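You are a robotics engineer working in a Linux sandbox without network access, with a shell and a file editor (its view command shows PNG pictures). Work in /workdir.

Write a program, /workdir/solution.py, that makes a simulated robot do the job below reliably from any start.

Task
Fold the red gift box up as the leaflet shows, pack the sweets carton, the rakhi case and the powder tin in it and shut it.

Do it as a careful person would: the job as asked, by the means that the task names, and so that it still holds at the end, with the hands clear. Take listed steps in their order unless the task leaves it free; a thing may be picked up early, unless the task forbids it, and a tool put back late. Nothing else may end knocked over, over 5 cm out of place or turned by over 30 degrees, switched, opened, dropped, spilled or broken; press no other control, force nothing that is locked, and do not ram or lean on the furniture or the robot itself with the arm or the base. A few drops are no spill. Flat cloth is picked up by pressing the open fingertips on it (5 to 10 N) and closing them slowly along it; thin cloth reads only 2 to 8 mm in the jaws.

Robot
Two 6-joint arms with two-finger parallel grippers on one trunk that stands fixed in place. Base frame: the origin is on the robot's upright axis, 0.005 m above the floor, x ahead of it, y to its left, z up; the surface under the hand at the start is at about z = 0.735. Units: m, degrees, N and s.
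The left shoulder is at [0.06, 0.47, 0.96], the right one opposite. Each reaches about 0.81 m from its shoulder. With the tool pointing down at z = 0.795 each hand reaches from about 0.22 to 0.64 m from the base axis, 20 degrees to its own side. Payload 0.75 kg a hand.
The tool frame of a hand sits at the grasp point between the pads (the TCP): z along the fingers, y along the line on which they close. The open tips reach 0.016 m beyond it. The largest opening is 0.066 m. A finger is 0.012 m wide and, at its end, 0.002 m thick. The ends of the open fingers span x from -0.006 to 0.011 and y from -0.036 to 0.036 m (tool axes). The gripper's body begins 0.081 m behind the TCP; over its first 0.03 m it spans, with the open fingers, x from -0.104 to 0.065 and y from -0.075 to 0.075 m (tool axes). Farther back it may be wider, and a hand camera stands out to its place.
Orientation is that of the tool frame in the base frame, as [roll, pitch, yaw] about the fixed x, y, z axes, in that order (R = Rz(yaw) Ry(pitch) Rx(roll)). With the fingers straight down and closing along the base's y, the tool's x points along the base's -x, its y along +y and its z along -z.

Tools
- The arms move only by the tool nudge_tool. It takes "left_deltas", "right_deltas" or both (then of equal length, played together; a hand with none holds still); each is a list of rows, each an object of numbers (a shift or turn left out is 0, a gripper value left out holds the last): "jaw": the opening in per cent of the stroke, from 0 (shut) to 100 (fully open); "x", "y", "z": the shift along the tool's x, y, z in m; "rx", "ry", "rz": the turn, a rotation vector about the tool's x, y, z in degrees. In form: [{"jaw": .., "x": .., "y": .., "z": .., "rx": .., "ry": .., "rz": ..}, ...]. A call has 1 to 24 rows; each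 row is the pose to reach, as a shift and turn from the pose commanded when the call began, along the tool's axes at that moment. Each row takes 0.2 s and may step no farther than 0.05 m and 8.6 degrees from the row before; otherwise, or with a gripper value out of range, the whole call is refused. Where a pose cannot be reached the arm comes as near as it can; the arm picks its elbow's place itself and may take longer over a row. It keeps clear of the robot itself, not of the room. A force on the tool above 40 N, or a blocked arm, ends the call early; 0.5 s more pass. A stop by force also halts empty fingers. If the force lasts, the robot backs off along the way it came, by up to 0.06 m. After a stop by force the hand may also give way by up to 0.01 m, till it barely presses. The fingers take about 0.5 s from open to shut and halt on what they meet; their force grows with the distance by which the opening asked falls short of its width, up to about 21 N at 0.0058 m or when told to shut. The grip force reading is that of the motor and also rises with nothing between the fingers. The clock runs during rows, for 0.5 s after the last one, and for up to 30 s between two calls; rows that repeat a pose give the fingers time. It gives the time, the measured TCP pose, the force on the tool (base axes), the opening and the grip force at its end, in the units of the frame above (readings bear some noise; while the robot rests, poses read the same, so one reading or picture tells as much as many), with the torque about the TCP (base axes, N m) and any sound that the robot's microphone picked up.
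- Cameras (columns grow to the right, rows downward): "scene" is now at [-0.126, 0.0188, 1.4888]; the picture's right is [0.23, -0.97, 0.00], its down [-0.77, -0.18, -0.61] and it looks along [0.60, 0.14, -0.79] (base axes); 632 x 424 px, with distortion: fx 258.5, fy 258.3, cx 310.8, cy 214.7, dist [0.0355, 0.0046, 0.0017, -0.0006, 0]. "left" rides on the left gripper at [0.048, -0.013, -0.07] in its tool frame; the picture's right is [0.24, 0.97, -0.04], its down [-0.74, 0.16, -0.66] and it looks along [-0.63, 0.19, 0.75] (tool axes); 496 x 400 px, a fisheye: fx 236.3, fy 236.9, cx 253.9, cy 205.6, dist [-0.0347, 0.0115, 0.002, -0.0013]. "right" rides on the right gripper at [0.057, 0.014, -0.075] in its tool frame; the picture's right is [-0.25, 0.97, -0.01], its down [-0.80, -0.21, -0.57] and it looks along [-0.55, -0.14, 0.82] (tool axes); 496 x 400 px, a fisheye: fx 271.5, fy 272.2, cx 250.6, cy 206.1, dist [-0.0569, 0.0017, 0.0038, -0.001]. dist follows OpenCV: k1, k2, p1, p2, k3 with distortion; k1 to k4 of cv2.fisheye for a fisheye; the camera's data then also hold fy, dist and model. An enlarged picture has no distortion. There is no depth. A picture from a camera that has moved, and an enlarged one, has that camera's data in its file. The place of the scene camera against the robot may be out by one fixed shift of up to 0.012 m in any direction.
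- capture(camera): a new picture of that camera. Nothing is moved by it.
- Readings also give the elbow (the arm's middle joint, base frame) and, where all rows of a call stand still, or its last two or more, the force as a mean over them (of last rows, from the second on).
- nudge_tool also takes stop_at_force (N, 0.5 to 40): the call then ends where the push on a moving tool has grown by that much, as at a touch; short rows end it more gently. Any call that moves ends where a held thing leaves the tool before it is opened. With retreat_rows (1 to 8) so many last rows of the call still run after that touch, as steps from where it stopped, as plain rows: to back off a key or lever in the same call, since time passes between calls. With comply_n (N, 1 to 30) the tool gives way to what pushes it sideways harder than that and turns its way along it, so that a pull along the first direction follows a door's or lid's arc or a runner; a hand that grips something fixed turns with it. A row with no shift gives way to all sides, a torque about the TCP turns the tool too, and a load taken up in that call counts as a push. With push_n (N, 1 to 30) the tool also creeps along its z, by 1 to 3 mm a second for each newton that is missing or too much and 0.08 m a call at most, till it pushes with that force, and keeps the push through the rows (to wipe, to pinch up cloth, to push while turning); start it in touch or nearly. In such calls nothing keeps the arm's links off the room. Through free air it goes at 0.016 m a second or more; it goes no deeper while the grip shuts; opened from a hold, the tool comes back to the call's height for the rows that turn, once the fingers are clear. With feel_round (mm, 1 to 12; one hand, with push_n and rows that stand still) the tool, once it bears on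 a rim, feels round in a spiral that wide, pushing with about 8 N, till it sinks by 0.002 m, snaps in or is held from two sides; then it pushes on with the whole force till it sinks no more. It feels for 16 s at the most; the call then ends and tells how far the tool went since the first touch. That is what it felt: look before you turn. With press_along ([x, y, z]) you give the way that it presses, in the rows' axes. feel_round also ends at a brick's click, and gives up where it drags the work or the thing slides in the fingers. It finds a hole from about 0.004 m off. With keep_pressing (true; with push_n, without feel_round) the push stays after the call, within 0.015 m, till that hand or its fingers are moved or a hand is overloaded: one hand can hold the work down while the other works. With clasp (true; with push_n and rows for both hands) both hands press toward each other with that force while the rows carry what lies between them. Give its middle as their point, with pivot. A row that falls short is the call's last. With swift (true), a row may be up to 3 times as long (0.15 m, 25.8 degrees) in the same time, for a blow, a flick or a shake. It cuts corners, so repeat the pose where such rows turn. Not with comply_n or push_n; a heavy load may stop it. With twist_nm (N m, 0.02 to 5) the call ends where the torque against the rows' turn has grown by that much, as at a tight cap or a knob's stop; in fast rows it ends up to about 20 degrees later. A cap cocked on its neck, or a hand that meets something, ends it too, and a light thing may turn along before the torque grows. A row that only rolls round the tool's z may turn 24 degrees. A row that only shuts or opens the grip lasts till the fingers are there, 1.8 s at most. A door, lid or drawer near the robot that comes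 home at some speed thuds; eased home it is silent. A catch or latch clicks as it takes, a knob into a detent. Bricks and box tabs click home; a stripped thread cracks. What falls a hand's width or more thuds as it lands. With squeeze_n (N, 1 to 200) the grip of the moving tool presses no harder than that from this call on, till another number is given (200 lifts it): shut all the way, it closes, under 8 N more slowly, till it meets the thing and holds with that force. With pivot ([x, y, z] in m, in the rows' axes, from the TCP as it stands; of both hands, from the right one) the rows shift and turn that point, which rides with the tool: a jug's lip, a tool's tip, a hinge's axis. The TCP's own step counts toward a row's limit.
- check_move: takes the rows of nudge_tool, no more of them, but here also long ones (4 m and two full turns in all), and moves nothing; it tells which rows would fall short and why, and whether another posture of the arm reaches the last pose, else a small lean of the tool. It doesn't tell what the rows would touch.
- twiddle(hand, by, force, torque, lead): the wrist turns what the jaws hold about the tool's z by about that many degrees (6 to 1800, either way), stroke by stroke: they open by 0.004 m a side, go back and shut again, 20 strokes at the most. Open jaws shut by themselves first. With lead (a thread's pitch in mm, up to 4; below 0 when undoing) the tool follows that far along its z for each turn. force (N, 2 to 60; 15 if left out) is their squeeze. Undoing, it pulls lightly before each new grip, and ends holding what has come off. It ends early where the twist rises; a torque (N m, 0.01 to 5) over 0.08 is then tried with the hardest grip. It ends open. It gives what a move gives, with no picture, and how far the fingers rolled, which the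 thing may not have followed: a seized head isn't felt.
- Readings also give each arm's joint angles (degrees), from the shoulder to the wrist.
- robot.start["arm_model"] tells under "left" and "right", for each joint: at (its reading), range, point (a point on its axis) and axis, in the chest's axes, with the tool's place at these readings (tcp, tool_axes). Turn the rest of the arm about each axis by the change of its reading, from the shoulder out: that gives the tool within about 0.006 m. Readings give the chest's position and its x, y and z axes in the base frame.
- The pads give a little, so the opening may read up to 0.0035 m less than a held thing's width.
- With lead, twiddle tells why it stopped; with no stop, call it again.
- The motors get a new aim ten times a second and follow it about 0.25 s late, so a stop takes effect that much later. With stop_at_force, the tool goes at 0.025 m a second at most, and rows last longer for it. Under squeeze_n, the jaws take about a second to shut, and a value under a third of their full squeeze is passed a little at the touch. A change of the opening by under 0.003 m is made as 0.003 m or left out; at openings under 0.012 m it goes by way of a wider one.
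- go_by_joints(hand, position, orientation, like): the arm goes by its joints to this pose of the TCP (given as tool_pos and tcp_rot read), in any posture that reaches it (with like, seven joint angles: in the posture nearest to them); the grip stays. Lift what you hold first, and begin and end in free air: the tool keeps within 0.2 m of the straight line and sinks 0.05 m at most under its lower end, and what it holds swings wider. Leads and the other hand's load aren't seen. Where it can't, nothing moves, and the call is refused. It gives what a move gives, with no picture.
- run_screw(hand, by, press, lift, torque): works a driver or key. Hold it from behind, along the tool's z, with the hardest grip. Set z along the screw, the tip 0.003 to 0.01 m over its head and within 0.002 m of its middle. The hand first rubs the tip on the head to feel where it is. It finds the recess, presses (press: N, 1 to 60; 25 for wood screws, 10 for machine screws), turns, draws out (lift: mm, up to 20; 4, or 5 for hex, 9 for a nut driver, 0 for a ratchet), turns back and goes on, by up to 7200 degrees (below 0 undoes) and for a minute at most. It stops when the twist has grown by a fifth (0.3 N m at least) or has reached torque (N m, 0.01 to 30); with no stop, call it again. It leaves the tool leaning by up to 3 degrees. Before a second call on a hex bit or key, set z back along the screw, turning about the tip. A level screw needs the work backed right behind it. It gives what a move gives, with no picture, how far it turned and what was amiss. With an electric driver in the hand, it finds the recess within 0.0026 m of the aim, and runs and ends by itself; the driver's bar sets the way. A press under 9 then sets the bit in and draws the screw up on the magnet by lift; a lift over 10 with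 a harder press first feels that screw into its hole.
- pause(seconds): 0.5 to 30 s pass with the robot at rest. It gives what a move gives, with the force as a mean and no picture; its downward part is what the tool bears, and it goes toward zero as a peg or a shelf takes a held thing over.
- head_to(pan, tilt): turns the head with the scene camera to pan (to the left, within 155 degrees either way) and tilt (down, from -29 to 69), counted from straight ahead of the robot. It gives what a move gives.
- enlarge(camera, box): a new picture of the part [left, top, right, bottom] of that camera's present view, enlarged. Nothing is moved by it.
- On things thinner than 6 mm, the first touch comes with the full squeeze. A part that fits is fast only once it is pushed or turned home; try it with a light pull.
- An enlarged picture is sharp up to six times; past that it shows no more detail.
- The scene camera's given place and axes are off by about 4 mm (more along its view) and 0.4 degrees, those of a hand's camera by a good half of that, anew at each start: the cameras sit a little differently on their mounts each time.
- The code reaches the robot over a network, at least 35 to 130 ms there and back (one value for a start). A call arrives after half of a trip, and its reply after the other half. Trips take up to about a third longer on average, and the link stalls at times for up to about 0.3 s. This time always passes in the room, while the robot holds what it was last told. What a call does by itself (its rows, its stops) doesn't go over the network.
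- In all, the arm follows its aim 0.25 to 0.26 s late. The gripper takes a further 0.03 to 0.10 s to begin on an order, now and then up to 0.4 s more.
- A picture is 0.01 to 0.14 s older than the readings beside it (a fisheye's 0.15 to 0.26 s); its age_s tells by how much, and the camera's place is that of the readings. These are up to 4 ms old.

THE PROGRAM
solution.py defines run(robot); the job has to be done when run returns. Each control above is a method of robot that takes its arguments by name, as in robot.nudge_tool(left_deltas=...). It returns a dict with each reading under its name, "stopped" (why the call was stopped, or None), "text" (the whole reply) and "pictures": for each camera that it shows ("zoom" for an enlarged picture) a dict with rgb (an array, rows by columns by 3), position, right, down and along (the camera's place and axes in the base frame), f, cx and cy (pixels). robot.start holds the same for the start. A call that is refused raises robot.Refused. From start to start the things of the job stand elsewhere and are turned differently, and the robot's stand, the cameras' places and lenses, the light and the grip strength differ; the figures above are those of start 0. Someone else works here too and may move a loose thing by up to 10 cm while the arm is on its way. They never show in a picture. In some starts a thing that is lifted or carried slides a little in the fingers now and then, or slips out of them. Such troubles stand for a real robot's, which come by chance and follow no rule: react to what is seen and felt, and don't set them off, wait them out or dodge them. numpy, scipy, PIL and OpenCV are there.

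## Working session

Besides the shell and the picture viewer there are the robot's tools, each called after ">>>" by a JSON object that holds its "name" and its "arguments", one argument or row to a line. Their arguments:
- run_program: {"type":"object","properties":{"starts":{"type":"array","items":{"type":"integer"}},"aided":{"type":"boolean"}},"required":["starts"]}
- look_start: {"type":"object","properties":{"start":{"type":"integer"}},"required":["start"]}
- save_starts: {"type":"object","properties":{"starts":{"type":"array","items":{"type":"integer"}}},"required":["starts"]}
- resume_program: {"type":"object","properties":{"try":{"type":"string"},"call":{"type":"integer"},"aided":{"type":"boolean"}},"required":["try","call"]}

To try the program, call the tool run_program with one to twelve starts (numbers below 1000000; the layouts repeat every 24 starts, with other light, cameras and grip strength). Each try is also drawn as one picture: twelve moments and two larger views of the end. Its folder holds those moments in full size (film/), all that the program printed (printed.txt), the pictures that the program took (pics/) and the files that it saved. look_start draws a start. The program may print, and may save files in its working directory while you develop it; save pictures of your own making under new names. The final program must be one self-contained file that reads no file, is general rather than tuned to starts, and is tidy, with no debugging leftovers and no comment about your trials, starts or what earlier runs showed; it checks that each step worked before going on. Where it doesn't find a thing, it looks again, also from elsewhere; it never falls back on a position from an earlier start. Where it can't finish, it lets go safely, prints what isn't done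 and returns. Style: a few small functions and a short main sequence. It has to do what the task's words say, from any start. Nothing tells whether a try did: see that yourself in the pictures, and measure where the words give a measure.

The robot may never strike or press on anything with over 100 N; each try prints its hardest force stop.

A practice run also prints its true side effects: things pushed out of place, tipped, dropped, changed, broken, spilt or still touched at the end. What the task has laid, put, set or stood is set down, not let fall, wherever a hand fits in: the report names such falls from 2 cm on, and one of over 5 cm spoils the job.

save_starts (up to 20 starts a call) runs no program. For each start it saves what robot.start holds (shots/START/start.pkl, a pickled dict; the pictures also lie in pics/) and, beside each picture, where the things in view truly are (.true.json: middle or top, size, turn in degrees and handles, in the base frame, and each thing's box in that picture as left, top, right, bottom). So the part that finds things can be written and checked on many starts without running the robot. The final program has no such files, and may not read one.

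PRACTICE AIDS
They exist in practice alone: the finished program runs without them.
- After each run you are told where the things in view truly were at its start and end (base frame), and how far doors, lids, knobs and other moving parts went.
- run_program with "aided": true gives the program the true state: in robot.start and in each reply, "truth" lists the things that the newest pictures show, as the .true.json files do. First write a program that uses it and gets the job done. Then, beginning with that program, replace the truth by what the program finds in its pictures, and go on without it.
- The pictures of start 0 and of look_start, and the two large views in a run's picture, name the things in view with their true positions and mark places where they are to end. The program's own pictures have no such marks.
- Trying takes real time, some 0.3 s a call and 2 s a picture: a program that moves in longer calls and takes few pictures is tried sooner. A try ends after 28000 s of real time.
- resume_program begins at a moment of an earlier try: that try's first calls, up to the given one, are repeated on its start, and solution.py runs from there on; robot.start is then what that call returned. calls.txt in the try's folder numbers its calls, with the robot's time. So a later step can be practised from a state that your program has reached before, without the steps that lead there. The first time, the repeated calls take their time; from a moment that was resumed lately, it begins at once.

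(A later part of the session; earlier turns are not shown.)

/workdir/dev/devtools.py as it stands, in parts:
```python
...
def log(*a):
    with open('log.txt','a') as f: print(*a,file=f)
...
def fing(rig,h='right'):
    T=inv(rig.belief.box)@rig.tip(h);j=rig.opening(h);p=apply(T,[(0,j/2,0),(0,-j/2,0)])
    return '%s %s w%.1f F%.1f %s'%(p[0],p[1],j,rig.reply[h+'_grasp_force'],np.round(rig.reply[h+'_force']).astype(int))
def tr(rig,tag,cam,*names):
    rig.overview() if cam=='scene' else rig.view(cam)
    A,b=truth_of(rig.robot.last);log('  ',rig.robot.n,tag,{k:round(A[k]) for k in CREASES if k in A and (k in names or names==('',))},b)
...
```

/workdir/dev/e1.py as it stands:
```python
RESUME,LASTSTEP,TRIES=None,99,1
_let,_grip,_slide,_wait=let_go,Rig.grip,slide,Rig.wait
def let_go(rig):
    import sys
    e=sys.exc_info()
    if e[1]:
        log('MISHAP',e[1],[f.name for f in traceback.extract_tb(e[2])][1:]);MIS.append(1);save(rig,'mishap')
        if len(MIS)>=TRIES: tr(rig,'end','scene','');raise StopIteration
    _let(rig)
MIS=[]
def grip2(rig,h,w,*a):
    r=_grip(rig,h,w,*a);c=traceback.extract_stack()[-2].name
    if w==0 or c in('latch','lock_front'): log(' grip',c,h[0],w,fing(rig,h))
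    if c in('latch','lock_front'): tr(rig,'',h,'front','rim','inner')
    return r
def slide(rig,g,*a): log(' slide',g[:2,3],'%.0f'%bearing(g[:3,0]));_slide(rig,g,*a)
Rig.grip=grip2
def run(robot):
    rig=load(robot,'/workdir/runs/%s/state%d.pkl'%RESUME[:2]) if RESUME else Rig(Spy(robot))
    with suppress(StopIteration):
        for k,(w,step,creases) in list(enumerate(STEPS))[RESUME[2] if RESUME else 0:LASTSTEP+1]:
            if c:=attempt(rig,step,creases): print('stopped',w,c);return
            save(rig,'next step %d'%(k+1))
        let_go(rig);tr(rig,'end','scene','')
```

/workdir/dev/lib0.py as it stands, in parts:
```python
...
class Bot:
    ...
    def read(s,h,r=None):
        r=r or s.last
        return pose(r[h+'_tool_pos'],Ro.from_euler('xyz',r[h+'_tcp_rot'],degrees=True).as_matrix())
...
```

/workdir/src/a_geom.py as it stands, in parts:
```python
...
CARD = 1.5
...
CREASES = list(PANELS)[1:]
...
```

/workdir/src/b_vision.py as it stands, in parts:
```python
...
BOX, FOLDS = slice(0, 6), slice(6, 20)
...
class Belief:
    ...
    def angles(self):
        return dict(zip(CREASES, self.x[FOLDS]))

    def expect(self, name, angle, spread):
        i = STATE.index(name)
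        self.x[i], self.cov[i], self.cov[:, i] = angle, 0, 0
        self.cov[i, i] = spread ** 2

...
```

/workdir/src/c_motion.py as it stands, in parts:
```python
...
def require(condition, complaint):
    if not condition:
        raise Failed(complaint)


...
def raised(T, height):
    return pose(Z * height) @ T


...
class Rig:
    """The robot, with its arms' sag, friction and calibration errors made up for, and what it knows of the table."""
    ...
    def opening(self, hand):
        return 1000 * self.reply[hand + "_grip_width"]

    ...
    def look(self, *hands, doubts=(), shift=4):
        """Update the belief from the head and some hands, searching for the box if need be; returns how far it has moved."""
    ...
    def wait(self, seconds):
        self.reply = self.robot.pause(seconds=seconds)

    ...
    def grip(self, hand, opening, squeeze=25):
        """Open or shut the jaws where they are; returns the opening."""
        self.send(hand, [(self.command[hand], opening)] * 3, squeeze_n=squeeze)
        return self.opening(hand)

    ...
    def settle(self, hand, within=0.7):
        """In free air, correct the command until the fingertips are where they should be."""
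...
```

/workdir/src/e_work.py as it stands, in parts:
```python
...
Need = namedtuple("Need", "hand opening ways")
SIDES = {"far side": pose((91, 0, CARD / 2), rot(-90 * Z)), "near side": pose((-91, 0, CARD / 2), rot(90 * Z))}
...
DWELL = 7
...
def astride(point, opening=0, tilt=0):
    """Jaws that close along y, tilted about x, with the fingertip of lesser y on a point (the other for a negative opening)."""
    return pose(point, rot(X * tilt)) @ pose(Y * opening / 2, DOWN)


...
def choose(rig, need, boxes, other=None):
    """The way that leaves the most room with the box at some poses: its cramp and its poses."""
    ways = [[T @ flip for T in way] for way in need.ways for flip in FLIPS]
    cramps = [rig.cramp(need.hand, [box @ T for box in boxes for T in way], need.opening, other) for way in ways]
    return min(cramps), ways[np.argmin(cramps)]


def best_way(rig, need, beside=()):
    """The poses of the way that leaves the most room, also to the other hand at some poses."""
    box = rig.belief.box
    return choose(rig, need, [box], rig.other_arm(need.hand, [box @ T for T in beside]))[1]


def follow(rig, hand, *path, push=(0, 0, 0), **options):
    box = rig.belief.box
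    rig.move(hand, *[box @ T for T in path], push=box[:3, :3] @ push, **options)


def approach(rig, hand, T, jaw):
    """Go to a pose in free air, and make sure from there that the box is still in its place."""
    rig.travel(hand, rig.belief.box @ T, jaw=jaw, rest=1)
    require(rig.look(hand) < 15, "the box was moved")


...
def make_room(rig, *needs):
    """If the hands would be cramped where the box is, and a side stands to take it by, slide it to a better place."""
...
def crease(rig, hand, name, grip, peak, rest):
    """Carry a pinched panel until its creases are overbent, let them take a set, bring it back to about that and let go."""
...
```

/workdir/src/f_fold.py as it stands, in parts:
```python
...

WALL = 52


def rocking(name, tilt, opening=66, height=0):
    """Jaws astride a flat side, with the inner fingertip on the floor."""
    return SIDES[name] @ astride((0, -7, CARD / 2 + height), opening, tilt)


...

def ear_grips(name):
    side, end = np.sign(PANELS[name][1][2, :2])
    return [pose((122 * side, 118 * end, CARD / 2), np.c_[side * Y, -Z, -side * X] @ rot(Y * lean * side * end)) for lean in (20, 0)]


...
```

View /workdir/tmp/m.png

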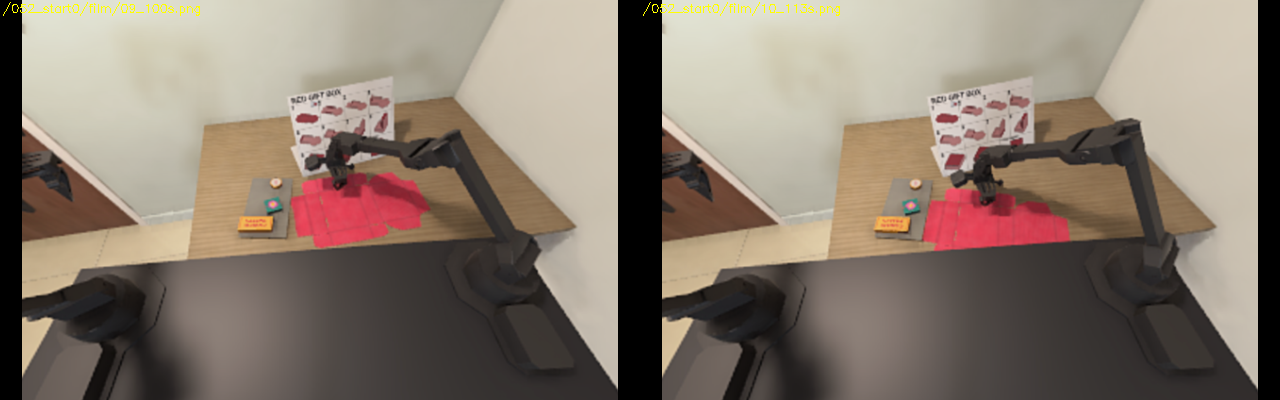

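```bash
cd /workdir && awk '/^def rocking|^def lift_edge/,/^def raise_side/' runs/031_start0/solution.py | head -90; for r in 020 021 022 023 024 025 026; do echo "-- $r"; ./lg $r | cut -c1-170 | head -14; done
```

```text
def lift_edge(rig, name, enough=24, lean=40):
    """Pinch between a flat panel's edge and its parent's face and rock the hand, until the panel stays part way up."""
    hand, down, belief = "right", -22 * Z, rig.belief
    creases = ["rim", name] if name == "inner" else [name]
    width = depth(name)

    def at(tilt, opening, height=0, way=None):
        return astride(crease_frame(belief, name, flat=True), (0, -7, CARD / 2 + height), opening, tilt, flip if way is None else way)

    def span(angle):
        return 7 + width * np.cos(np.radians(angle + 5))

    flip = rig.roomiest(hand, (0, 1), lambda way: [at(tilt, 66, 0, way) for tilt in (0, lean / 2, lean)])
    rig.rise(hand, 75)
    rig.travel(hand, at(0, 66, 75), jaw=66)
    for _ in range(7):
        rig.move(hand, [at(0, 66, 45)], jaw=66, rest=1)
        rig.look("scene", hand)
        angle = max(0, sum(belief.angles[crease] for crease in creases))
        if angle > enough:
            return
        wide, tight = min(66, span(angle) + 6), span(angle)
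        rig.move(hand, [at(-1.9, wide, 12)], jaw=wide)
        rig.move(hand, [at(-1.9, wide, 5)], step=5)
        rig.settle(hand)
        rig.move(hand, [at(-1.9, wide)], step=3, push=down)
        rig.move(hand, [at(-1.9, tight)], step=3, push=down, jaw=span(angle + 20) - 7, squeeze_n=7, rest=4);log(fing(rig))
        rig.move(hand, [at(14, tight)], step=1.5, push=down)
        rig.move(hand, [at(lean, span(angle + 12) - 2)], step=3, push=down);log(fing(rig))
        rig.wait(4)
        rig.move(hand, [at(lean, wide)], step=3, push=down, jaw=[wide])
        rig.move(hand, [at(lean, wide, 25)])
        for crease in creases:
            belief.expect(crease, (0.5 * angle + 15) / len(creases), 10)
    raise Failed(f"the {name} doesn't come up")


def push_over(rig, name, peak):
    """Sweep a half raised panel past upright with the outer finger, and wait for the crease to take a set."""
    hand, width, frame, start = "right", depth(name), crease_frame(rig.belief, name), rig.belief.angles[name]

    def at(angle, radius, below, way=None):
        point = rot(X * angle) @ (Y * radius) - Z * below
        return astride(frame, point, -66, 0, flip if way is None else way)

    flip = rig.roomiest(hand, (0, 1), lambda way: [at(start, width, 15, way)])
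    rig.rise(hand, 75)
    rig.travel(hand, at(start, width + 8, -50), jaw=66, squeeze_n=200)
    under = min(18, width * np.sin(np.radians(start)) - 3)
    rig.move(hand, [at(start, width + 8, under + 3)], step=15)
    path = [at(angle, width - 1, np.interp(angle, (start, 90), (under, 9))) for angle in np.linspace(start, 90, 7)]
    rig.move(hand, path + [at(angle, width - 9, 0) for angle in np.linspace(100, peak, 5)], step=9)
    rig.wait(DWELL);tr(rig,'peak',hand,name)
    rig.move(hand, [at(110, width - 9, 0), at(85, width - 7, 0), at(80, width + 30, 0)], step=15, rest=1)
    rig.belief.expect(name, SET * peak - 2, 6)
    rig.look(hand)


def hold(rig, path, opening):
    """Press the flat inner wall down with the left hand, clear of a path of the right one."""
    hand, box = "left", rig.belief.box
    others = [np.concatenate(part) for part in zip(*[rig.balls("right", T, opening) for T in path])]
    if norm(rig.push[hand]) and rig.room(hand, rig.aimed(hand), 0, others) > 10:
        return
    options = [box @ pose((x, 168, CARD), attitude(azimuth, tilt, roll))
               for x in (0, 70, -70) for azimuth in (-70, -90, -50, -110, -30) for tilt in (25, 15, 33) for roll in (0, 90, -90)]
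    T = rig.roomiest(hand, options, lambda T: [T], 0, others);log('hold',inv(box)@T[:,3],T[:3,2],rig.room(hand,T,0,others),rig.why)
    if rig.room(hand, T, 0, rig.balls("right", rig.aimed("right"), 66)) < rig.room(hand, T, 0):
        park(rig, "right")
    rig.rise(hand, 90)
    rig.travel(hand, pose(90 * Z) @ T, jaw=0, squeeze_n=200)
    rig.move(hand, [pose(12 * Z) @ T])
    rig.move(hand, [T], step=4, push=-12 * Z)


def park(rig, hand):
    rig.rise(hand, 150)
    rig.travel(hand, PARK[hand])


def slide(rig, name, goal):
    """Pinch an upright wall and slide the box to another pose."""
    hand, start = "right", rig.belief.box
    wall = inv(start) @ crease_frame(rig.belief, name) @ pose(R=rot(X * (rig.belief.angles[name] - 90)))

    def at(box, height, way=None):
        return astride(box @ wall, Z * height, 0, 0, flip if way is None else way)

    flip = rig.roomiest(hand, (0, 1), lambda way: [at(start, 25, way), at(goal, 25, way)])
    rig.rise(hand, 80)
-- 020
146 start share 0.76 {ns (84.8, 87)} ([0.4, -0.135, 0.736], 10.0, 0) [ 394.2 -136.7 10.3]
 !! 147 right hand out of reach, approached as fas the arm can row 8 (row 8 joint 6 at its end (1 is at the shoulder); short by 0.005 m and 5.0 degrees)
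 !! 148 right hand out of reach, approached as fas the arm can row 1 (row 1 joint 6 at its end (1 is at the shoulder); short by 0.007 m and 6.0 degrees)
 !! 150 right hand out of reach, approached as fas the arm can row 1 (row 1 joint 6 at its end (1 is at the shoulder); short by 0.008 m and 5.0 degrees)
 !! 151 right hand out of reach, approached as fas the arm can row 1 (row 1 joint 6 at its end (1 is at the shoulder); short by 0.005 m and 5.0 degrees)
 !! 152 right hand out of reach, approached as fas the arm can row 1 (row 1 joint 6 at its end (1 is at the shoulder); short by 0.008 m and 5.0 degrees)
 !! 153 right hand out of reach, approached as fas the arm can row 1 (row 1 joint 6 at its end (1 is at the shoulder); short by 0.007 m and 5.0 degrees)
 !! 154 right hand out of reach, approached as fas the arm can row 1 (row 1 joint 6 at its end (1 is at the shoulder); short by 0.006 m and 5.0 degrees)
 !! 155 right hand out of reach, approached as fas the arm can row 1 (row 1 joint 6 at its end (1 is at the shoulder); short by 0.008 m and 4.0 degrees)
[ 13.7 -36.6 79.7] [-24.2 17.2 81.3] F0.1
[-14.2 -28.8 69.9] [-43.3 12.7 72.5] F0.0
 !! 158 right hand out of reach, approached as fas the arm can row 1 (row 1 joint 6 at its end (1 is at the shoulder); short by 0.033 m and 2.0 degrees)
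[-22.9 -25.1 66.2] [-52.1 16.3 69.4] F0.0
[-23.1 -25.3 65.8] [-52.3 16.2 69. ] F0.1
-- 021
146 start share 0.76 {ns (84.8, 87)} ([0.4, -0.135, 0.736], 10.0, 0) [ 394.1 -136.5 10.3]
[82.5 18.1 1. ] [148.5 18.1 -0.7] F0.3
[82.4 18.1 1. ] [144. 18.1 -0.3] F4.5
[88.1 14.9 2.7] [128.1 10.5 31.2] F0.1
[88.2 13.9 2.3] [128.1 9.8 30.9] F0.0
160 lifted {fs 3.4, ns 84.7} ([0.4, -0.135, 0.736], 10.0, 0)
165 fshare 0.84 {fs (6.0, 7), ns (84.7, 84)} ([0.399, -0.136, 0.736], 10.0, 0) [ 393.6 -137.1 10.1]
saved at call 165
170 held {ns 121.4, nfe 0.6, nbe -1.3} ([0.399, -0.136, 0.736], 10.0, 0)
173 nshare 0.91 {ns (84.8, 85), fs (6.0, 9)} ([0.399, -0.136, 0.736], 10.0, 0) [ 393.6 -136.8 10.1]
saved at call 173
178 held {fs 6.0, ffe 0.0, fbe 1.0} ([0.399, -0.136, 0.736], 10.0, 0)
181 fshare 0.93 {fs (6.0, 10), ns (84.7, 84)} ([0.399, -0.136, 0.736], 10.0, 0) [ 393.5 -137.2 10.1]
saved at call 181
-- 022
146 start share 0.76 {ns (84.8, 87)} ([0.4, -0.135, 0.736], 10.0, 0) [ 394.1 -136.5 10.3]
[83.2 20.1 5.8] [149. 20.3 4.2] F0.0 [ 39.9 65.3 39.3 1.2 75.4 -62.8] [ 0. -0.1 0.4 0.1 -0.2 -0.2] [ 0. -0.2 -1.9 -0.2 0.8 -0. ] [-10.8, -9.2, 1.0]
[83.5 21. 0.9] [148.5 21. -0.5] F0.0 [ 40. 65.7 39.4 1. 74.7 -62.5] [ 0.2 -0.2 0.5 -0.1 -0.4 0.1] [-0.1 1.6 -0.3 -0.1 0.6 -0.4] [11.7, 9.1, 16.1]
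[83.2 20.8 0.9] [143.7 20.7 -0.1] F3.8 [ 40.1 64.4 42. 0.9 73.1 -62.2] [ 0.1 -0.4 0.8 -0.1 -0.8 0.2] [-0.1 -0.3 -0.7 -0. 1.1 -0.3] [17.4, 14.0, 3.3]
[83. 20.7 1.2] [143. 20.5 6.2] F3.1 [ 41.3 58.6 53.3 -2.5 62.8 -59.6] [ 0.1 0.3 -0.5 -0. 0.4 0.2] [-0. -0.9 0.6 -0.1 -0. -0.3] [15.0, 13.3, 2.3]
[82.9 20.7 1.3] [141.8 20.5 11.4] F2.7 [ 42.2 54.7 61.3 -5.7 54.7 -56.8] [-0. 0.2 -0.3 0.4 0.3 -0.1] [ 0.1 -0.7 0.5 -0.5 0.1 0. ] [14.0, 11.4, 3.7]
[83. 20.5 1.4] [132.8 20.8 13.9] F0.0 [ 43.6 51.5 68.3 -10.3 47.9 -52.7] [ 0.2 0.1 -0. 0.4 0.9 -0.4] [-0.2 -0.6 0.3 -0.4 -0.3 0.2] [6.4, 7.0, 5.6]
[83. 20.6 1.7] [131.2 20.9 18.7] F0.0 [ 44.9 48.9 74.3 -16.7 41. -46.3] [ 0.4 -0. 0.1 -0. 0.7 0.1] [-0.3 -0.5 0.1 0.1 -0.1 -0.2] [5.8, 6.1, 8.2]
[82.8 20.5 1.5] [129. 20.7 22.7] F0.0 [ 46.1 46.9 79.7 -25.1 35. -37.9] [ 0.4 -0. 0.3 -0.3 0.6 0.4] [-0.4 -0.4 0. 0.3 0. -0.5] [6.5, 7.7, 5.1]
[83.4 20.2 1.8] [128.5 18. 27.1] F0.1 [ 47.1 45.5 83.8 -34.7 30.8 -25.4] [ 0.2 0.1 -0.3 1. 1.2 1.8] [-0.1 -0.5 0.6 -0.9 -0.6 -1.9] [4.9, 6.2, 7.8]
[87.9 17.5 2.5] [130. 13.1 31.6] F0.0 [ 47.8 44.6 87.8 -48.8 27.3 -9.1] [-0.4 0.2 -0.4 0.9 0.8 3.7] [ 0.4 -0.6 0.7 -0.8 -0.4 -3.8] [7.0, 6.1, 4.5]
[91.5 11.4 2.8] [130.7 6.8 35.3] F0.0 [ 48.2 44. 91.7 -64.9 25.7 7. ] [-1.2 0.1 -0.2 1.1 0.4 3.3] [ 1.2 -0.4 0.6 -0.9 -0.2 -3.4] [7.2, 5.4, 4.7]
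165 top {fs 0.1, ns 84.7} ([0.399, -0.136, 0.736], 10.0, 0)
[90. 10.2 0.9] [155.1 10.4 3.6] F0.1 [ 39.6 62. 46.7 -1.4 68.3 -62.2] [-0.8 -0.1 0.2 -0.7 -0.2 -0.7] [ 0.6 1.5 -0.9 0.9 0.9 0.4] [-4.1, -7.0, 16.7]
-- 023
146 start share 0.76 {ns (84.8, 87)} ([0.4, -0.135, 0.736], 10.0, 0) [ 394.1 -136.5 10.3]
-4 6 1 0.55 [ 393.9 -135.8 10.5] [142.3 1.1 j65.1 F0.1] [141.2 0.9 j57.0 F0.9] [134.4 9.0 j40.6 F0.1] [131.2 10.4 j40.6 F0.1] [129.8 18.1 j40.6 F0.1]
-4 6 2 0.81 [ 394.8 -136.8 10.2] [145.4 -1.0 j64.8 F0.1] [144.7 -0.9 j59.8 F1.1] [142.2 5.8 j52.2 F1.6] [128.9 9.1 j38.8 F0.0] [129.9 17.1 j38.8 F0.1]
-4 6 3 0.79 [ 392.7 -139. 9.7] [145.0 -0.9 j65.1 F0.0] [143.5 -1.0 j53.6 F2.8] [141.0 8.4 j44.8 F1.6] [137.1 10.6 j40.3 F1.4] [131.7 17.4 j39.5 F0.1]
-4 6 5 0.23 [ 392.7 -140. 9.6] [146.3 -1.0 j65.5 F0.1] [136.9 -1.1 j40.3 F1.8] [136.1 5.8 j39.9 F1.1] [132.9 9.8 j39.2 F0.0] [131.9 18.2 j39.2 F0.1]
 !! 200 right hand out of reach, approached as fas the arm can row 4 (row 4 joint 2 at its end (1 is at the shoulder); short by 0.008 m and 1.0 degrees)
-- 024
[-18.4 45.4 98.2 48.7 75.3 -59.8]
45 in {flap -0.0, lid 0.0} ([0.374, -0.135, 0.736], 5.0, 0)
47 up {flap -0.0, lid 0.0} ([0.374, -0.135, 0.736], 5.0, 0)
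55 5 0.44 [ 383.4 -147.4 10. ] [7.8 0.8 j65.5] [6.7 1.0 j65.8] [2.2 1.1 j65.8] [-3.9 0.9 j65.8] [-10.4 1.0 j65.5]
59 in {flap -0.0, lid 0.0} ([0.374, -0.135, 0.736], 5.0, 0)
61 up {flap -0.0, lid 0.0} ([0.374, -0.133, 0.736], 5.0, 0)
55 15 0.10 [ 382. -147.3 9.8] [5.7 0.6 j62.6] [5.5 0.8 j64.0] [5.5 0.7 j64.8] [5.2 0.9 j65.1] [4.6 0.7 j65.5]
77 in {flap -0.0, lid 0.0} ([0.374, -0.133, 0.736], 5.0, 0)
79 up {flap 0.0, lid 0.0} ([0.374, -0.133, 0.736], 5.0, 0)
55 3 0.11 [ 381.3 -146.8 9.8] [5.5 0.9 j65.1] [3.9 1.0 j65.8] [0.7 1.0 j65.8] [-5.1 0.8 j65.8] [-9.2 1.0 j65.8]
92 in {flap 0.0, lid 0.1} ([0.374, -0.133, 0.736], 5.0, 0)
94 up {flap 0.0, lid 0.0} ([0.374, -0.133, 0.736], 5.0, 0)
55 8 0.26 [ 380.2 -135. 9.5] [5.9 0.9 j64.0] [5.7 0.9 j64.8] [5.7 0.8 j65.5] [3.1 1.2 j65.8] [-0.5 1.0 j65.5]
107 in {flap 0.0, lid 0.0} ([0.374, -0.133, 0.736], 5.0, 0)
-- 025
 look 43 0.17 [ 392.7 -225.3 6.9] ([0.391, -0.181], 10.0) 0.2s
saved at call 43
ns 0
 look 48 0.29 [ 392.8 -225.1 8.8] ([0.391, -0.181], 10.0) 0.1s
[-151.1 -2.2 -0.6] [-85.6 -2.5 0.6] F0.0
[-142.1 -2.2 -0.1] [-85.8 -2.5 0.9] F6.0
[-129.2 -1.7 24.5] [-85.9 -1.8 1.6] F0.2
ns 1
 look 62 0.30 [ 392.1 -224.4 9.6] ([0.39, -0.181], 10.0) 0.1s
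[-149.5 0.4 -1.2] [-83.4 1.1 0.7] F0.1
[-142.7 0.4 -0.8] [-84. 0.9 0.8] F6.1
[-134.5 0.8 27.8] [-84. 1.2 1.5] F5.5
72 peak1 {ns 34.1} ([0.389, -0.181, 0.736], 10.0, 0)
75 set1 {ns 14.8} ([0.39, -0.181, 0.736], 10.0, 0)
-- 026
 look 43 0.95 [ 390.3 -163. 11. ] ([0.395, -0.161], 11.0) 0.1s
saved at call 43
fs flip 1 38.63653538585632 reach
 look 49 0.95 [ 390.2 -163. 11. ] ([0.395, -0.161], 11.0) 0.1s
[84. -0.2 3. ] [145.8 -0.1 -1.2] F0.1
[88.5 -1.1 2.2] [145.4 -0.2 -1.2] F2.6
[87.1 -2.6 0.8] [137.1 -3. 1.8] F0.4
[85.4 -3.3 1.7] [128.3 -3.7 23.9] F0.1
60 peak1 {fs 0.0} ([0.388, -0.164, 0.736], 11.0, 0)
ns flip 0 12.902154707152782 deck
 look 67 0.94 [ 381.5 -166.8 11.1] ([0.386, -0.165], 11.0) 0.1s
[-148.5 -1.5 -1.1] [-84.6 -1.8 3.2] F0.0
[-148.5 -1.6 -1.2] [-97.8 -1.4 1.7] F3.4
[-142.7 -0.4 2.7] [-94.8 -0.5 1. ] F0.1
```

```bash
cd /workdir && awk '/^def raise_side/,/^def (ear|turn|fold|log)/' runs/031_start0/solution.py | head -40; for r in 027 028 029 030 031; do echo "-- $r"; ./lg $r | grep -n "peak\|hold\|look\|slide" | cut -c1-150 | head -16; done
```

```text
-- 027
2: look 49 0.95 [ 390.2 -163. 11. ] ([0.395, -0.161], 11.0) 0.1s
7:60 peak1 {fs 0.1} ([0.389, -0.165, 0.736], 11.0, 0)
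9: look 67 0.94 [ 382.7 -167.3 10.9] ([0.387, -0.166], 11.0) 0.1s
14:77 peak1 {ns 33.9} ([0.387, -0.165, 0.736], 11.0, 0)
16: look 84 0.85 [ 383. -166.6 10.9] ([0.387, -0.165], 11.0) ns 12/14.1 0.1s
21:95 peak1 {inner 18.9} ([0.387, -0.168, 0.736], 12.0, 0)
23: look 102 0.93 [ 382.5 -171.6 11.8] ([0.387, -0.17], 12.0) inner 5/? ns 12/14.1 0.1s
28:113 peak1 {fwing 10.0} ([0.384, -0.17, 0.736], 12.0, 0)
30: look 120 0.91 [ 377.4 -171.7 11.2] ([0.382, -0.17], 11.0) inner 5/? fwing 11/10.0 ns 12/14.1 0.1s
35:131 peak1 {nwing 35.0} ([0.382, -0.17, 0.736], 11.0, 0)
37: look 138 0.94 [ 377.5 -171.9 11.3] ([0.382, -0.17], 11.0) inner 5/? fwing 10/10.0 ns 12/14.1 nwing 13/15.1 0.1s
42:149 peak1 {flap 35.4} ([0.384, -0.171, 0.736], 11.0, 0)
43: look 152 0.90 [ 379.1 -173. 10.8] ([0.384, -0.171], 11.0) inner 5/? flap 16/15.5 fwing 10/10.0 ns 12/14.1 nwing 13/15.1 0.1s
-- 028
2: look 49 0.95 [ 390.2 -163. 11. ] ([0.395, -0.161], 11.0) 0.1s
7:60 peak1 {fs 34.5} ([0.394, -0.162, 0.736], 11.0, 0)
9: look 67 0.94 [ 387.7 -165. 10.7] ([0.392, -0.163], 11.0) fs 15/14.7 0.1s
14:78 peak1 {ns 5.3} ([0.391, -0.164, 0.736], 11.0, 0)
16: look 85 0.86 [ 386.5 -165.3 10.7] ([0.391, -0.164], 11.0) fs 15/14.7 ns 4/5.3 0.1s
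21:96 peak1 {inner 18.4} ([0.391, -0.164, 0.736], 11.0, 0)
23: look 103 0.93 [ 386.2 -166. 10.8] ([0.391, -0.164], 11.0) inner 6/? fs 15/14.7 ns 4/5.3 0.1s
28:114 peak1 {fwing 6.4} ([0.391, -0.164, 0.736], 11.0, 0)
30: look 121 0.90 [ 383.8 -165.9 10.4] ([0.388, -0.164], 11.0) inner 5/? fs 15/14.7 fwing 7/6.4 ns 4/5.3 0.1s
35:132 peak1 {nwing 0.0} ([0.387, -0.165, 0.736], 10.0, 0)
37: look 139 0.90 [ 382.9 -166.2 10.3] ([0.387, -0.165], 10.0) inner 5/? fs 15/14.7 fwing 7/6.4 ns 4/5.3 nwing 7/0.2 0.2s
42:150 peak1 {flap 1.3} ([0.388, -0.165, 0.736], 10.0, 0)
43: look 153 0.89 [ 382.8 -166.2 10.2] ([0.387, -0.165], 10.0) inner 5/? flap 2/1.3 fs 15/14.7 fwing 7/6.4 ns 4/5.3 nwing 7/0.2 0.1s
-- 029
2: look 48 0.95 [ 389.8 -162.4 11. ] ([0.395, -0.161], 11.0) 0.0s
5: look 62 0.94 [ 384.3 -164.6 11. ] ([0.389, -0.164], 11.0) fs 15/17.0 0.0s
8: look 76 0.30 [ 381.1 -166.4 12.6] ([0.38, -0.167], 11.0) fs 22/30.0 0.0s
11: look 80 0.95 [ 374.9 -170. 10.4] ([0.38, -0.167], 11.0) fs 31/30.0 0.0s
14: look 94 0.91 [ 375. -169.7 10.6] ([0.38, -0.167], 11.0) fs 31/30.0 ns 23/22.9 0.1s
-- 030
1:103 peak {fs 138.5} ([0.38, -0.168, 0.736], 11.0, 0)
2: look 105 0.70 [ 375.2 -169.4 10.5] ([0.38, -0.168], 11.0) fs 84/81.3 ns 23/22.9 0.1s
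4: look 115 0.74 [ 395.7 -188.7 -0.7] ([0.4, -0.187], -1.0) fs 83/81.4 ns 23/22.9 0.2s
6:126 peak {ns 145.1} ([0.401, -0.187, 0.736], 0.0, 0)
7: look 128 0.81 [ 395.6 -189.9 -0.7] ([0.401, -0.187], 0.0) fs 83/81.3 ns 88/85.4 0.1s
9: look 131 0.77 [ 395.7 -188.6 -0.7] ([0.401, -0.187], 0.0) fs 83/81.3 ns 88/85.4 0.1s
-- 031
2:hold [ 70. 168. 1.5 1. ] [ 0.1 -0.4 -0.9] 23.86938181899768 table
3: look 137 0.77 [ 394.5 -186.3 -0.5] ([0.399, -0.185], 0.0) fs 83/81.3 ns 88/85.3 0.1s
4:143 peak {nfe 140.9, ns 90.3, fs 81.3} ([0.399, -0.184, 0.738], 0.0, 0)
5: look 148 0.85 [ 394.1 -185.7 -0.7] ([0.399, -0.184], 0.0) fs 83/81.3 ns 85/85.7 nfe 83/83.2 0.2s
8:hold [-70. 168. 1.5 1. ] [ 0.4 -0.2 -0.9] 21.037676191769606 deck
9: look 159 0.75 [ 394.2 -184.9 -0.5] ([0.398, -0.183], 0.0) fs 83/81.2 ns 85/85.7 nfe 83/83.2 0.2s
10:165 peak {ffe 142.1, fs 88.6, ns 85.7} ([0.397, -0.183, 0.741], -1.0, 1)
11: look 170 0.88 [ 393. -185. -0.9] ([0.397, -0.183], -1.0) fs 83/81.7 ffe 84/83.9 ns 85/85.7 nfe 83/83.1 0.2s
13: look 178 0.84 [ 391.8 -183.7 -0.9] ([0.396, -0.182], -1.0) fs 84/81.7 ffe 84/83.8 ns 85/85.7 nfe 83/83.1 0.1s
16: look 193 0.82 [ 390.8 -187.9 -0.4] ([0.395, -0.186], 0.0) inner 5/6.5 fs 84/81.6 ffe 84/83.8 ns 85/85.6 nfe 83/83.0 0.1s
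19: look 208 0.80 [ 389.1 -190.7 -0.2] ([0.393, -0.189], 0.0) rim 4/0.5 inner 8/12.6 fs 84/81.6 ffe 84/83.7 ns 85/85.6 nfe 83/83.0 0.1s
22: look 223 0.77 [ 388.2 -195.4 0.1] ([0.392, -0.194], 0.0) rim 8/0.4 inner 10/17.8 fs 84/81.6 ffe 84/83.6 ns 85/85.6 nfe 83/82.9 0.1s
25: look 238 0.80 [ 387.5 -198.5 0.5] ([0.392, -0.197], 1.0) rim 10/0.3 inner 14/23.0 fs 84/81.6 ffe 84/83.6 ns 85/85.6 nfe 83/82.9 0.1s
29: look 253 0.81 [ 386.4 -203.6 0.7] ([0.391, -0.202], 1.0) rim 12/0.2 inner 15/27.5 fs 83/81.6 ffe 83/83.5 ns 84/85.6 nfe 82/82.8 0.1s
33: look 268 0.80 [ 384.8 -206.3 0.7] ([0.389, -0.205], 1.0) rim 20/1.3 inner 22/41.0 fs 84/81.6 ffe 83/83.5 ns 84/85.6 nfe 82/82.8 0.1s
```

```bash
cd /workdir && awk '/^def run/,0' runs/030_start0/solution.py | head -30; awk '/^def hold/,/^def park/' runs/030_start0/solution.py | head -20; ./lg 030 | cut -c1-150
```

```text
def run(robot):
    rig=load(robot,'/workdir/runs/029_start0/state94.pkl');h='right'
    hold(rig,'left',(0,155,CARD))
    push_over(rig,'far side',150)
    rig.rise('left',100);save(rig)
    slide(rig,'far side',pose([395,-190,rig.belief.x[2]]));save(rig)
    hold(rig,'left',(0,160,CARD))
    push_over(rig,'near side',150);save(rig)
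    for n in('near front ear','far front ear'): turn_ear(rig,n,142);save(rig)
def hold(rig, hand, point, force=12):
    """Press two fingertips on a point of the box frame."""
    target = apply(rig.belief.box, point)
    azimuth = bearing(target - SHOULDER[hand])
    R = rig.roomiest(hand, [attitude(azimuth, tilt) for tilt in (25, 35, 45)], lambda R: [pose(target, R)])
    rig.travel(hand, pose(target + 80 * Z, R), jaw=66, squeeze_n=200)
    rig.move(hand, [pose(target + 12 * Z, R)])
    rig.move(hand, [pose(target, R)], step=4, push=-force * Z)


def park(rig, hand):
103 peak {fs 138.5} ([0.38, -0.168, 0.736], 11.0, 0)
 look 105 0.70 [ 375.2 -169.4 10.5] ([0.38, -0.168], 11.0) fs 84/81.3 ns 23/22.9 0.1s
saved at call 106
 look 115 0.74 [ 395.7 -188.7 -0.7] ([0.4, -0.187], -1.0) fs 83/81.4 ns 23/22.9 0.2s
saved at call 115
126 peak {ns 145.1} ([0.401, -0.187, 0.736], 0.0, 0)
 look 128 0.81 [ 395.6 -189.9 -0.7] ([0.401, -0.187], 0.0) fs 83/81.3 ns 88/85.4 0.1s
saved at call 128
 look 131 0.77 [ 395.7 -188.6 -0.7] ([0.401, -0.187], 0.0) fs 83/81.3 ns 88/85.4 0.1s
 !! 135 right hand out of reach, approached as fas the arm can row 16 (row 16 joint 6 at its end (1 is at the shoulder); short by 0.003 m and 2.0 degr
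```

```bash
cd /workdir && grep -n -B3 -A2 -i "left the\|leaves" runs/*/log.txt | cut -c1-230 | head -50; grep -i "left the" runs/*/printed.txt runs/*/calls.txt | cut -c1-250 | head
```

```text
runs/015_start0/log.txt-28-saved at call 84
runs/015_start0/log.txt-29-87 squeeze tip [-108.6   -3.4    0.9] aim [-108.6   -0.     1.5] jaw 42.3 q4 35 {'near side': 30.0} ([0.396, -0.136, 0.736], 10.0, 0)
runs/015_start0/log.txt-30-       [-87.4  -3.6   1. ] [-129.7   -3.2    0.8] F4.8 [2.2, 2.0, 5.5]
runs/015_start0/log.txt:31:  !! 88 stopped in row 9 (right hand): the held thing left the tool; the commanded pose is now the measured one
--
runs/039_start0/log.txt-5-[54.1 83.1 29.7] [54.2 54.4 29.5] w28.7 F1.7 [-6 -6  8]
runs/039_start0/log.txt-6-316 255 {'far front ear': 89.6, 'inner': 120.6, 'rim': 37.8, 'front': 89.8, 'far side': 87.1, 'near front ear': 89.6, 'near side': 87.1} ([0.387, -0.199, 0.736], 2.0, 0)
runs/039_start0/log.txt-7-[54.1 81.7 26.5] [54.2 64.9 26.3] w16.8 F5.3 [-5 -4  7]
runs/039_start0/log.txt:8:  !! 317 stopped in row 3 (right hand): the held thing left the tool; the commanded pose is now the measured one
runs/039_start0/log.txt-9-319 265 {'far front ear': 89.9, 'inner': 127.8, 'front': 90.5, 'rim': 45.7, 'far side': 88.0, 'near front ear': 89.9, 'near side': 88.0} ([0.388, -0.199, 0.737], 1.0, 0)
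runs/039_start0/log.txt-10-[55.4 81.3 25. ] [55.4 72.2 24.8] w9.1 F5.5 [ 1  2 -1]
--
runs/046_start0/log.txt-22-[ 23.3 -44.1 181.4] [ 23.3 -69.  168. ] w28.3 F0.2 [-2 -2  0]
runs/046_start0/log.txt-23-519 (70, 32, 130) {'flap': 98.7, 'lid': 50.2, 'far wing': 84.7, 'near wing': 85.7} ([0.397, -0.18, 0.736], 3.0, 0)
runs/046_start0/log.txt-24-[ 23.7 -49.2 173.9] [ 23.7 -67.9 169.5] w19.2 F0.5 [-8 -5  1]
runs/046_start0/log.txt:25:  !! 520 stopped in row 4 (right hand): the held thing left the tool; the commanded pose is now the measured one
runs/015_start0/printed.txt:<run_path>.Failed: stopped in row 9 (right hand): the held thing left the tool; the commanded pose is now the measured one
runs/046_start0/printed.txt:<run_path>.Failed: stopped in row 4 (right hand): the held thing left the tool; the commanded pose is now the measured one
```

```bash
cd /workdir && awk '/^def run/,0' runs/015_start0/solution.py | cut -c1-220| tail -22; tail -8 runs/015_start0/log.txt | cut -c1-200; awk '/^def run/,0' runs/046_start0/solution.py | cut -c1-220| tail -12;  awk '/^def run/,0' runs/039_start0/solution.py | cut -c1-220| tail -12; ./lg 016 | cut -c1-160 | tail -12
```

```text
def run(robot):
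    rig=load(robot,'/workdir/runs/014_start0/state52.pkl');h='right'
    R=attitude(0,0,-90);P=(0,0,-12)
    def at(a,j,x=-84,z=1.5): return rig.belief.box@about(np.array([x,0,z]),Y*a)@pose([x-j/2,0,z],R)
    def t(tag,pic='hand'): tell(rig,tag,pic);log('      ',fing(rig),rig.reply['right_force'])
    th=16.5
    for a in(20,30,40,40,40,40,40):
        j=max(7+52*np.cos(np.radians(th))-4.5*np.sin(np.radians(th)),3)
        rig.move(h,[at(0,j)],step=4,push=P,jaw=[j])
        rig.move(h,[at(0,j)],step=3,push=P,jaw=max(j-15,0),squeeze_n=4,rest=3);t('squeeze')
        rig.move(h,[at(a/2,rig.opening(h)-2),at(a,rig.opening(h)-4)],step=5,push=P);t(a)
        j=min(66,j+10)
        rig.move(h,[at(a,j)],step=4,jaw=[j],push=P)
        rig.move(h,[at(a/2,j),at(2,j)],step=6,push=P);t('astride');save(rig)
        th=truth_of(rig.robot.last)[0]['near side']
        if th>80: break
81 40 tip [-103.9   -1.6   16.2] aim [-99.6  -0.   14.6] jaw 43.7 q4 84 {'near side': 65.4} ([0.396, -0.138, 0.736], 10.0, 0)
       [-87.3  -1.5   2. ] [-120.5   -1.6   30.4] F2.1 [-11.1, -9.2, 21.5]
84 astride tip [-115.5   -2.6    2.4] aim [-114.7   -0.     2.6] jaw 61.9 q4 38 {'near side': 31.0} ([0.399, -0.136, 0.736], 10.0, 0)
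       [-84.6  -2.7   1.1] [-146.5   -2.5    3.7] F0.1 [4.7, 5.3, 2.4]
saved at call 84
87 squeeze tip [-108.6   -3.4    0.9] aim [-108.6   -0.     1.5] jaw 42.3 q4 35 {'near side': 30.0} ([0.396, -0.136, 0.736], 10.0, 0)
       [-87.4  -3.6   1. ] [-129.7   -3.2    0.8] F4.8 [2.2, 2.0, 5.5]
  !! 88 stopped in row 9 (right hand): the held thing left the tool; the commanded pose is now the measured one
    B=bel.box
    def vee(b,l,f,out=0):
        F=panel_frames(np.eye(4),{'back':b,'lid':l,'flap':f});a=apply(F['lid'],(20,-247,0));p=apply(F['flap'],(20,-291,0))
        w=norm(p-a);return astride(B,p,-w,min(50,180-b-l-f/2),way)@pose(-out*Z),w
    def poses(k):
        nonlocal way;way=k;return [vee(37,16,60)[0],vee(70,32,178)[0]]
    way=0;way=rig.roomiest(h,(0,1),poses)
    A=bel.angles;b,l,f=A['back'],A['lid'],A['flap']
    rig.travel(h,vee(b,l,f,60)[0],jaw=40,squeeze_n=200)
    for S in([(b,l,f),(54,24,f+5),(70,32,f+10)],[(70,32,85),(70,32,100)],[(70,32,115),(70,32,130)],[(70,32,150),(70,32,165)]):
        P=[vee(*s) for s in S];rig.move(h,[p[0] for p in P],jaw=[p[1] for p in P],step=8);tr(rig,S[-1],'scene',*N);log(fing(rig,h))
    rig.move(h,[vee(70,32,178)[0]],jaw=0,squeeze_n=12,rest=3);tr(rig,'flat','scene',*N);log(fing(rig,h));save(rig)
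    o=rig.balls('left',rig.aimed('left'),30)
    flip=rig.roomiest(h,(0,1),lambda way:[at((50,35,30),50,way)],50,o);log(flip)
    rig.travel(h,at((50,36,90),50),jaw=50);rig.move(h,[at(pt(50,200,38),50),at(pt(50,222,38),42)],jaw=[50,42],step=8);tr(rig,'r','right',*N);log(fing(rig,h))
    rig.move('left',[up((-50,50,60),45),up((-50,90,100),45)],jaw=[45,45]);park(rig,'left')
    for t,w in((240,28),(255,16),(265,8),(270,0)):
        p=pt(50,t,38);p[1]=min(p[1],73-w/2)
        rig.move(h,[at(p,w)],step=5,jaw=[w],rest=2);tr(rig,t,h,*N);log(fing(rig,h))
    save(rig);rig.wait(5);tr(rig,'pinched','scene',*N)
    for z in(15,11):
        rig.move(h,[at((50,73,z),0)],step=2,rest=2);tr(rig,z,h,*N);log(fing(rig,h))
    save(rig)
    rig.move(h,[at((50,73,19),0)],jaw=30,rest=2);tr(rig,'open','scene',*N);log(fing(rig,h));save(rig)
95 set 33.9 ([0.4, -0.136, 0.736], 10.0, 0) [-83. -2.9 1. ] [-128.1 -2.5 1.3] F0.1 161.1
97 (peak, 0) 50.8 ([0.403, -0.133, 0.736], 11.0, 0) [-79.7 -0.3 1.4] [-119.2 -0.4 16.5] F3.4 163.4
99 set 30.7 ([0.402, -0.134, 0.736], 11.0, 0) [-81.5 -2.2 1.5] [-127. -2.3 1.6] F0.7 165.4
102 (peak, 25) 47.6 ([0.406, -0.131, 0.736], 11.0, 0) [-76.3 0.9 1.4] [-117.1 0.6 16.9] F4.1 193.2
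104 set 31.1 ([0.402, -0.133, 0.736], 11.0, 0) [-81.3 -1.4 1.4] [-127.8 -1.2 1.6] F0.8 195.6
106 (peak, 0) 46.6 ([0.409, -0.128, 0.736], 11.0, 0) [-72.7 3.5 1.5] [-113.9 2.8 17.2] F3.9 198.2
108 set 27.7 ([0.403, -0.133, 0.736], 11.0, 0) [-81.1 -1.5 1.9] [-124.1 -1.1 1.9] F1.2 200.3
110 (peak, 0) 49.6 ([0.409, -0.128, 0.736], 11.0, 0) [-72.9 3. 1.7] [-112.8 2.6 16.9] F3.6 202.7
112 set 29.0 ([0.403, -0.133, 0.736], 10.0, 0) [-79.6 -1.9 1.7] [-126.5 -1.6 1.6] F1.2 205.3
115 (peak, 25) 43.1 ([0.412, -0.126, 0.736], 11.0, 0) [-70. 3.5 1.3] [-112.5 2.7 17.4] F3.8 233.5
117 set 26.8 ([0.403, -0.133, 0.736], 10.0, 0) [-81.5 -1.5 1.6] [-125.6 -1.1 1.7] F0.9 235.5
 !! 118 stopped in row 12 (right hand) the force on the tool passed its limit at 40 N (the readings are from after the stop); the commanded pose is now the meas
```

```bash
cd /workdir && python3 - <<'E'
p='src/f_fold.py';s=open(p).read()
a=s.index('def rocking(');b=s.index('def ear_grips(')
s=s[:a]+'''def rocking(name, inset, tilt, opening=66, height=0):
    """Jaws astride a side, with the inner fingertip on the floor, some way in from the crease."""
    return SIDES[name] @ astride((0, -inset, CARD / 2 + height), opening, tilt)


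def rock_side(rig, name, angle):
    """Pin the floor with one fingertip and rock the hand about it, so that the other finger takes a side up by its edge.

    A low side is squeezed so that its edge doesn't slip; a steep one is pushed on past upright."""
    inset = min(35, 59 - WALL * np.cos(np.radians(angle)))
    at, down = partial(rocking, name, inset), -22 * Z
    rig.belief.expect(name, angle + 16 if angle < STEEP else 84, 10)
    follow(rig, "right", at(-1.9, 66, 12))
    follow(rig, "right", at(-1.9, 66, 5), step=5)
    rig.settle("right")
    follow(rig, "right", at(-1.9), step=3, push=down)
    if angle < STEEP:
        closing = 2 + angle ** 2 / 100
        path = [at(tilt, 59 - closing * tilt / 40) for tilt in np.r_[[-1.9] * 4, 0:14:8j, 17:40:8j]]
        follow(rig, "right", *path, step=4, push=down, jaw=50 - closing, squeeze=7)
    else:
        follow(rig, "right", at(24, inset + 19), at(40, 0.66 * inset), step=3, push=down, jaw=[inset + 19, 0.66 * inset], squeeze=9)
    rig.wait(DWELL - 2)
    follow(rig, "right", at(35), step=3, push=down, jaw=[66], squeeze=9)
    follow(rig, "right", at(35, 66, 25))


def raise_sides(rig):
    needs = {name: Need("right", 66, [[rocking(name, 7, 0), rocking(name, 7, 40), rocking(name, 25, 40, 16)]]) for name in SIDES}
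    for name in sorted(SIDES, key=lambda name: choose(rig, needs[name], [rig.belief.box])[0]):
        for _ in range(10):
            if rig.belief.angles[name] < 20:
                make_room(rig, needs[name])
            approach(rig, "right", raised(best_way(rig, needs[name])[0], 45 + rig.belief.angles[name] / 2), 66, [name])
            if rig.belief.angles[name] > 76:
                break
            rock_side(rig, name, max(0, rig.belief.angles[name]))
        require(rig.belief.angles[name] > 76, f"the {name} doesn't stay up")


'''+s[b:]
s=s.replace("WALL = 52\n","WALL = 52\nSTEEP = 42\n")
open(p,'w').write(s)
p='src/e_work.py';s=open(p).read()
s=s.replace("def approach(rig, hand, T, jaw):","def approach(rig, hand, T, jaw, doubts=()):").replace("require(rig.look(hand) < 15","require(rig.look(hand, doubts=doubts) < 15")
open(p,'w').write(s)
p='dev/e1.py';s=open(p).read()
s=s.replace("Rig.grip=grip2","def wait2(rig,t): _wait(rig,t);log(' wait',fing(rig));tr(rig,'peak','scene',*[n for n,c in zip(CREASES,np.diag(rig.belief.cov)[FOLDS]) if c>30])\nRig.grip,Rig.wait=grip2,wait2")
open(p,'w').write(s)
E
cat > rs <<'E'
#!/bin/bash
# rs run state step [laststep] [tries]  |  rs - [laststep] [tries]
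if [ "$1" = "-" ]; then l="RESUME,LASTSTEP,TRIES=None,${2:-99},${3:-1}"; else l="RESUME,LASTSTEP,TRIES=('$1',$2,$3),${4:-99},${5:-1}"; fi
sed -i "1s/.*/$l/" dev/e1.py; ./mk dev/e1.py
E
chmod +x rs; ./rs 052_start0 32 1
```

```text
(no output)
```

>>> {"name": "resume_program", "arguments": {
  "try": "052_start0",
  "call": 32,
  "aided": true
}}

```text
start 0: the program ran to its end; ended at 73 s after 15 calls; force stops 0; side effects: gift is still touched; picture: runs/053_start0/film.png
truly, at the start (base frame, m): red gift box middle [0.392, -0.141, 0.736], turned -170.0 degrees; sweets carton middle [0.325, 0.17, 0.755], turned 86.0 degrees; red gift box inside top [0.392, -0.143, 0.737], turned -170.0 degrees; rakhi case middle [0.399, 0.114, 0.754], turned 105.0 degrees; powder tin middle [0.504, 0.105, 0.755], turned 9.0 degrees; small project board middle [0.41, 0.135, 0.741], turned 84.0 degrees; red gift box back wall middle [0.41, -0.241, 0.736], turned to 0.0 degrees (shut 90.0, open 0.0); red gift box inner wall middle [0.364, 0.013, 0.736], turned to -0.0 degrees (shut 90.0, open 0.0); red gift box lid middle [0.427, -0.336, 0.736], turned to -0.0 degrees (shut 90.0, open 0.0); red gift box wall top middle [0.369, -0.014, 0.736], turned to -0.1 degrees (shut 90.0, open 0.0); red gift box left back ear middle [0.524, -0.219, 0.736], turned to 0.0 degrees (shut 90.0, open 0.0); red gift box right back ear middle [0.295, -0.26, 0.736], turned to 0.0 degrees (shut 90.0, open 0.0); red gift box front wall middle [0.374, -0.042, 0.736], turned to 0.0 degrees (shut 90.0, open 0.0); red gift box left side middle [0.507, -0.121, 0.736], turned to 0.1 degrees (shut 90.0, open 0.0); red gift box left lid wing middle [0.533, -0.321, 0.736], turned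 to 0.0 degrees (shut 90.0, open 0.0); red gift box right side middle [0.277, -0.162, 0.736], turned to -0.0 degrees (shut 90.0, open 0.0)
truly, at the end (base frame, m): red gift box middle [0.387, -0.141, 0.736], turned -171.0 degrees; sweets carton middle [0.325, 0.17, 0.755], turned 86.0 degrees; red gift box inside top [0.387, -0.142, 0.737], turned -171.0 degrees; rakhi case middle [0.399, 0.114, 0.754], turned 105.0 degrees; powder tin middle [0.504, 0.105, 0.755], turned 9.0 degrees; red gift box left side middle [0.502, -0.123, 0.743], turned to 16.7 degrees (shut 90.0, open 0.0); red gift box left back ear middle [0.517, -0.222, 0.743], turned to 0.0 degrees (shut 90.0, open 0.0); red gift box left front ear middle [0.486, -0.023, 0.743], turned to 0.0 degrees (shut 90.0, open 0.0); red gift box back wall middle [0.402, -0.241, 0.736], turned to 0.0 degrees (shut 90.0, open 0.0); red gift box front wall middle [0.372, -0.042, 0.736], turned to 0.0 degrees (shut 90.0, open 0.0); red gift box wall top middle [0.367, -0.014, 0.736], turned to -0.0 degrees (shut 90.0, open 0.0); red gift box inner wall middle [0.363, 0.014, 0.736], turned to 0.0 degrees (shut 90.0, open 0.0); red gift box left lid wing middle [0.524, -0.324, 0.736], turned to 0.0 degrees (shut 90.0, open 0.0); gift box leaflet middle [0.689, -0.181, 0.868], turned -75.0 degrees; red gift box right side middle [0.271, -0.159, 0.736], turned to -0.0 degrees (shut 90.0, open 0.0); red gift box lid middle [0.417, -0.337, 0.736], turned to -0.0 degrees (shut 90.0, open 0.0)
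truly, parts that move: red gift box back wall turns from 90 (shut) to 0 (open) degrees: 0 at the start, 0 to 0 on the way, 0 at the end; red gift box inner wall turns from 90 (shut) to 0 (open) degrees: -0 at the start, -0 to -0 on the way, 0 at the end; red gift box lid turns from 90 (shut) to 0 (open) degrees: -0 at the start, -0 to -0 on the way, -0 at the end; red gift box wall top turns from 90 (shut) to 0 (open) degrees: -0.1 at the start, -0.1 to -0 on the way, -0 at the end; red gift box left back ear turns from 90 (shut) to 0 (open) degrees: 0 at the start, 0 to 0 on the way, 0 at the end; red gift box right back ear turns from 90 (shut) to 0 (open) degrees: 0 at the start, 0 to 0 on the way, 0 at the end; red gift box front wall turns from 90 (shut) to 0 (open) degrees: 0 at the start, 0 to 0 on the way, 0 at the end; red gift box left side turns from 90 (shut) to 0 (open) degrees: 0.1 at the start, 0.1 to 23.1 on the way, 16.7 at the end
```

```bash
cd /workdir && ./lg 053
```

```text
 look 36 0.94 [ 389.1 -145. 9.9] (392, -141, 736, 10, 0) 
 wait [85.1 -4.1 2.5] [121. -3.9 32.1] w46.5 F0.0 [4 3 8]
 45 peak {fs 17} (387, -141, 736, 9, 0)
 !! 46 stopped in row 1 (right hand) the held thing left the tool; the commanded pose is now the measured one
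MISHAP stopped in row 1 (right hand) the held thing left the tool; the commanded pose is now the measured one [raise_ss, rock_s, follow, move, send]
== saved 46 mishap t=73
 47 end {front 0, rim 0, inner 0, back 0, lid 0, fs 17, ffe 0, fbe 0, fwing 0, ns 0} (387, -141, 736, 9, 0)
```

```bash
cd /workdir && python3 - <<'E'
p='src/f_fold.py';s=open(p).read()
s=s.replace("np.r_[[-1.9] * 4, 0:14:8j, 17:40:8j]","np.r_[[-1.9] * 6, 0:14:7j, 17:40:7j]")
s=s.replace('''    rig.wait(DWELL - 2)
''','''    rig.wait(DWELL - 3)
    rig.grip("right", rig.opening("right") + 4, 9)
''')
open(p,'w').write(s)
E
./rs 052_start0 32 1
```

```text
(no output)
```

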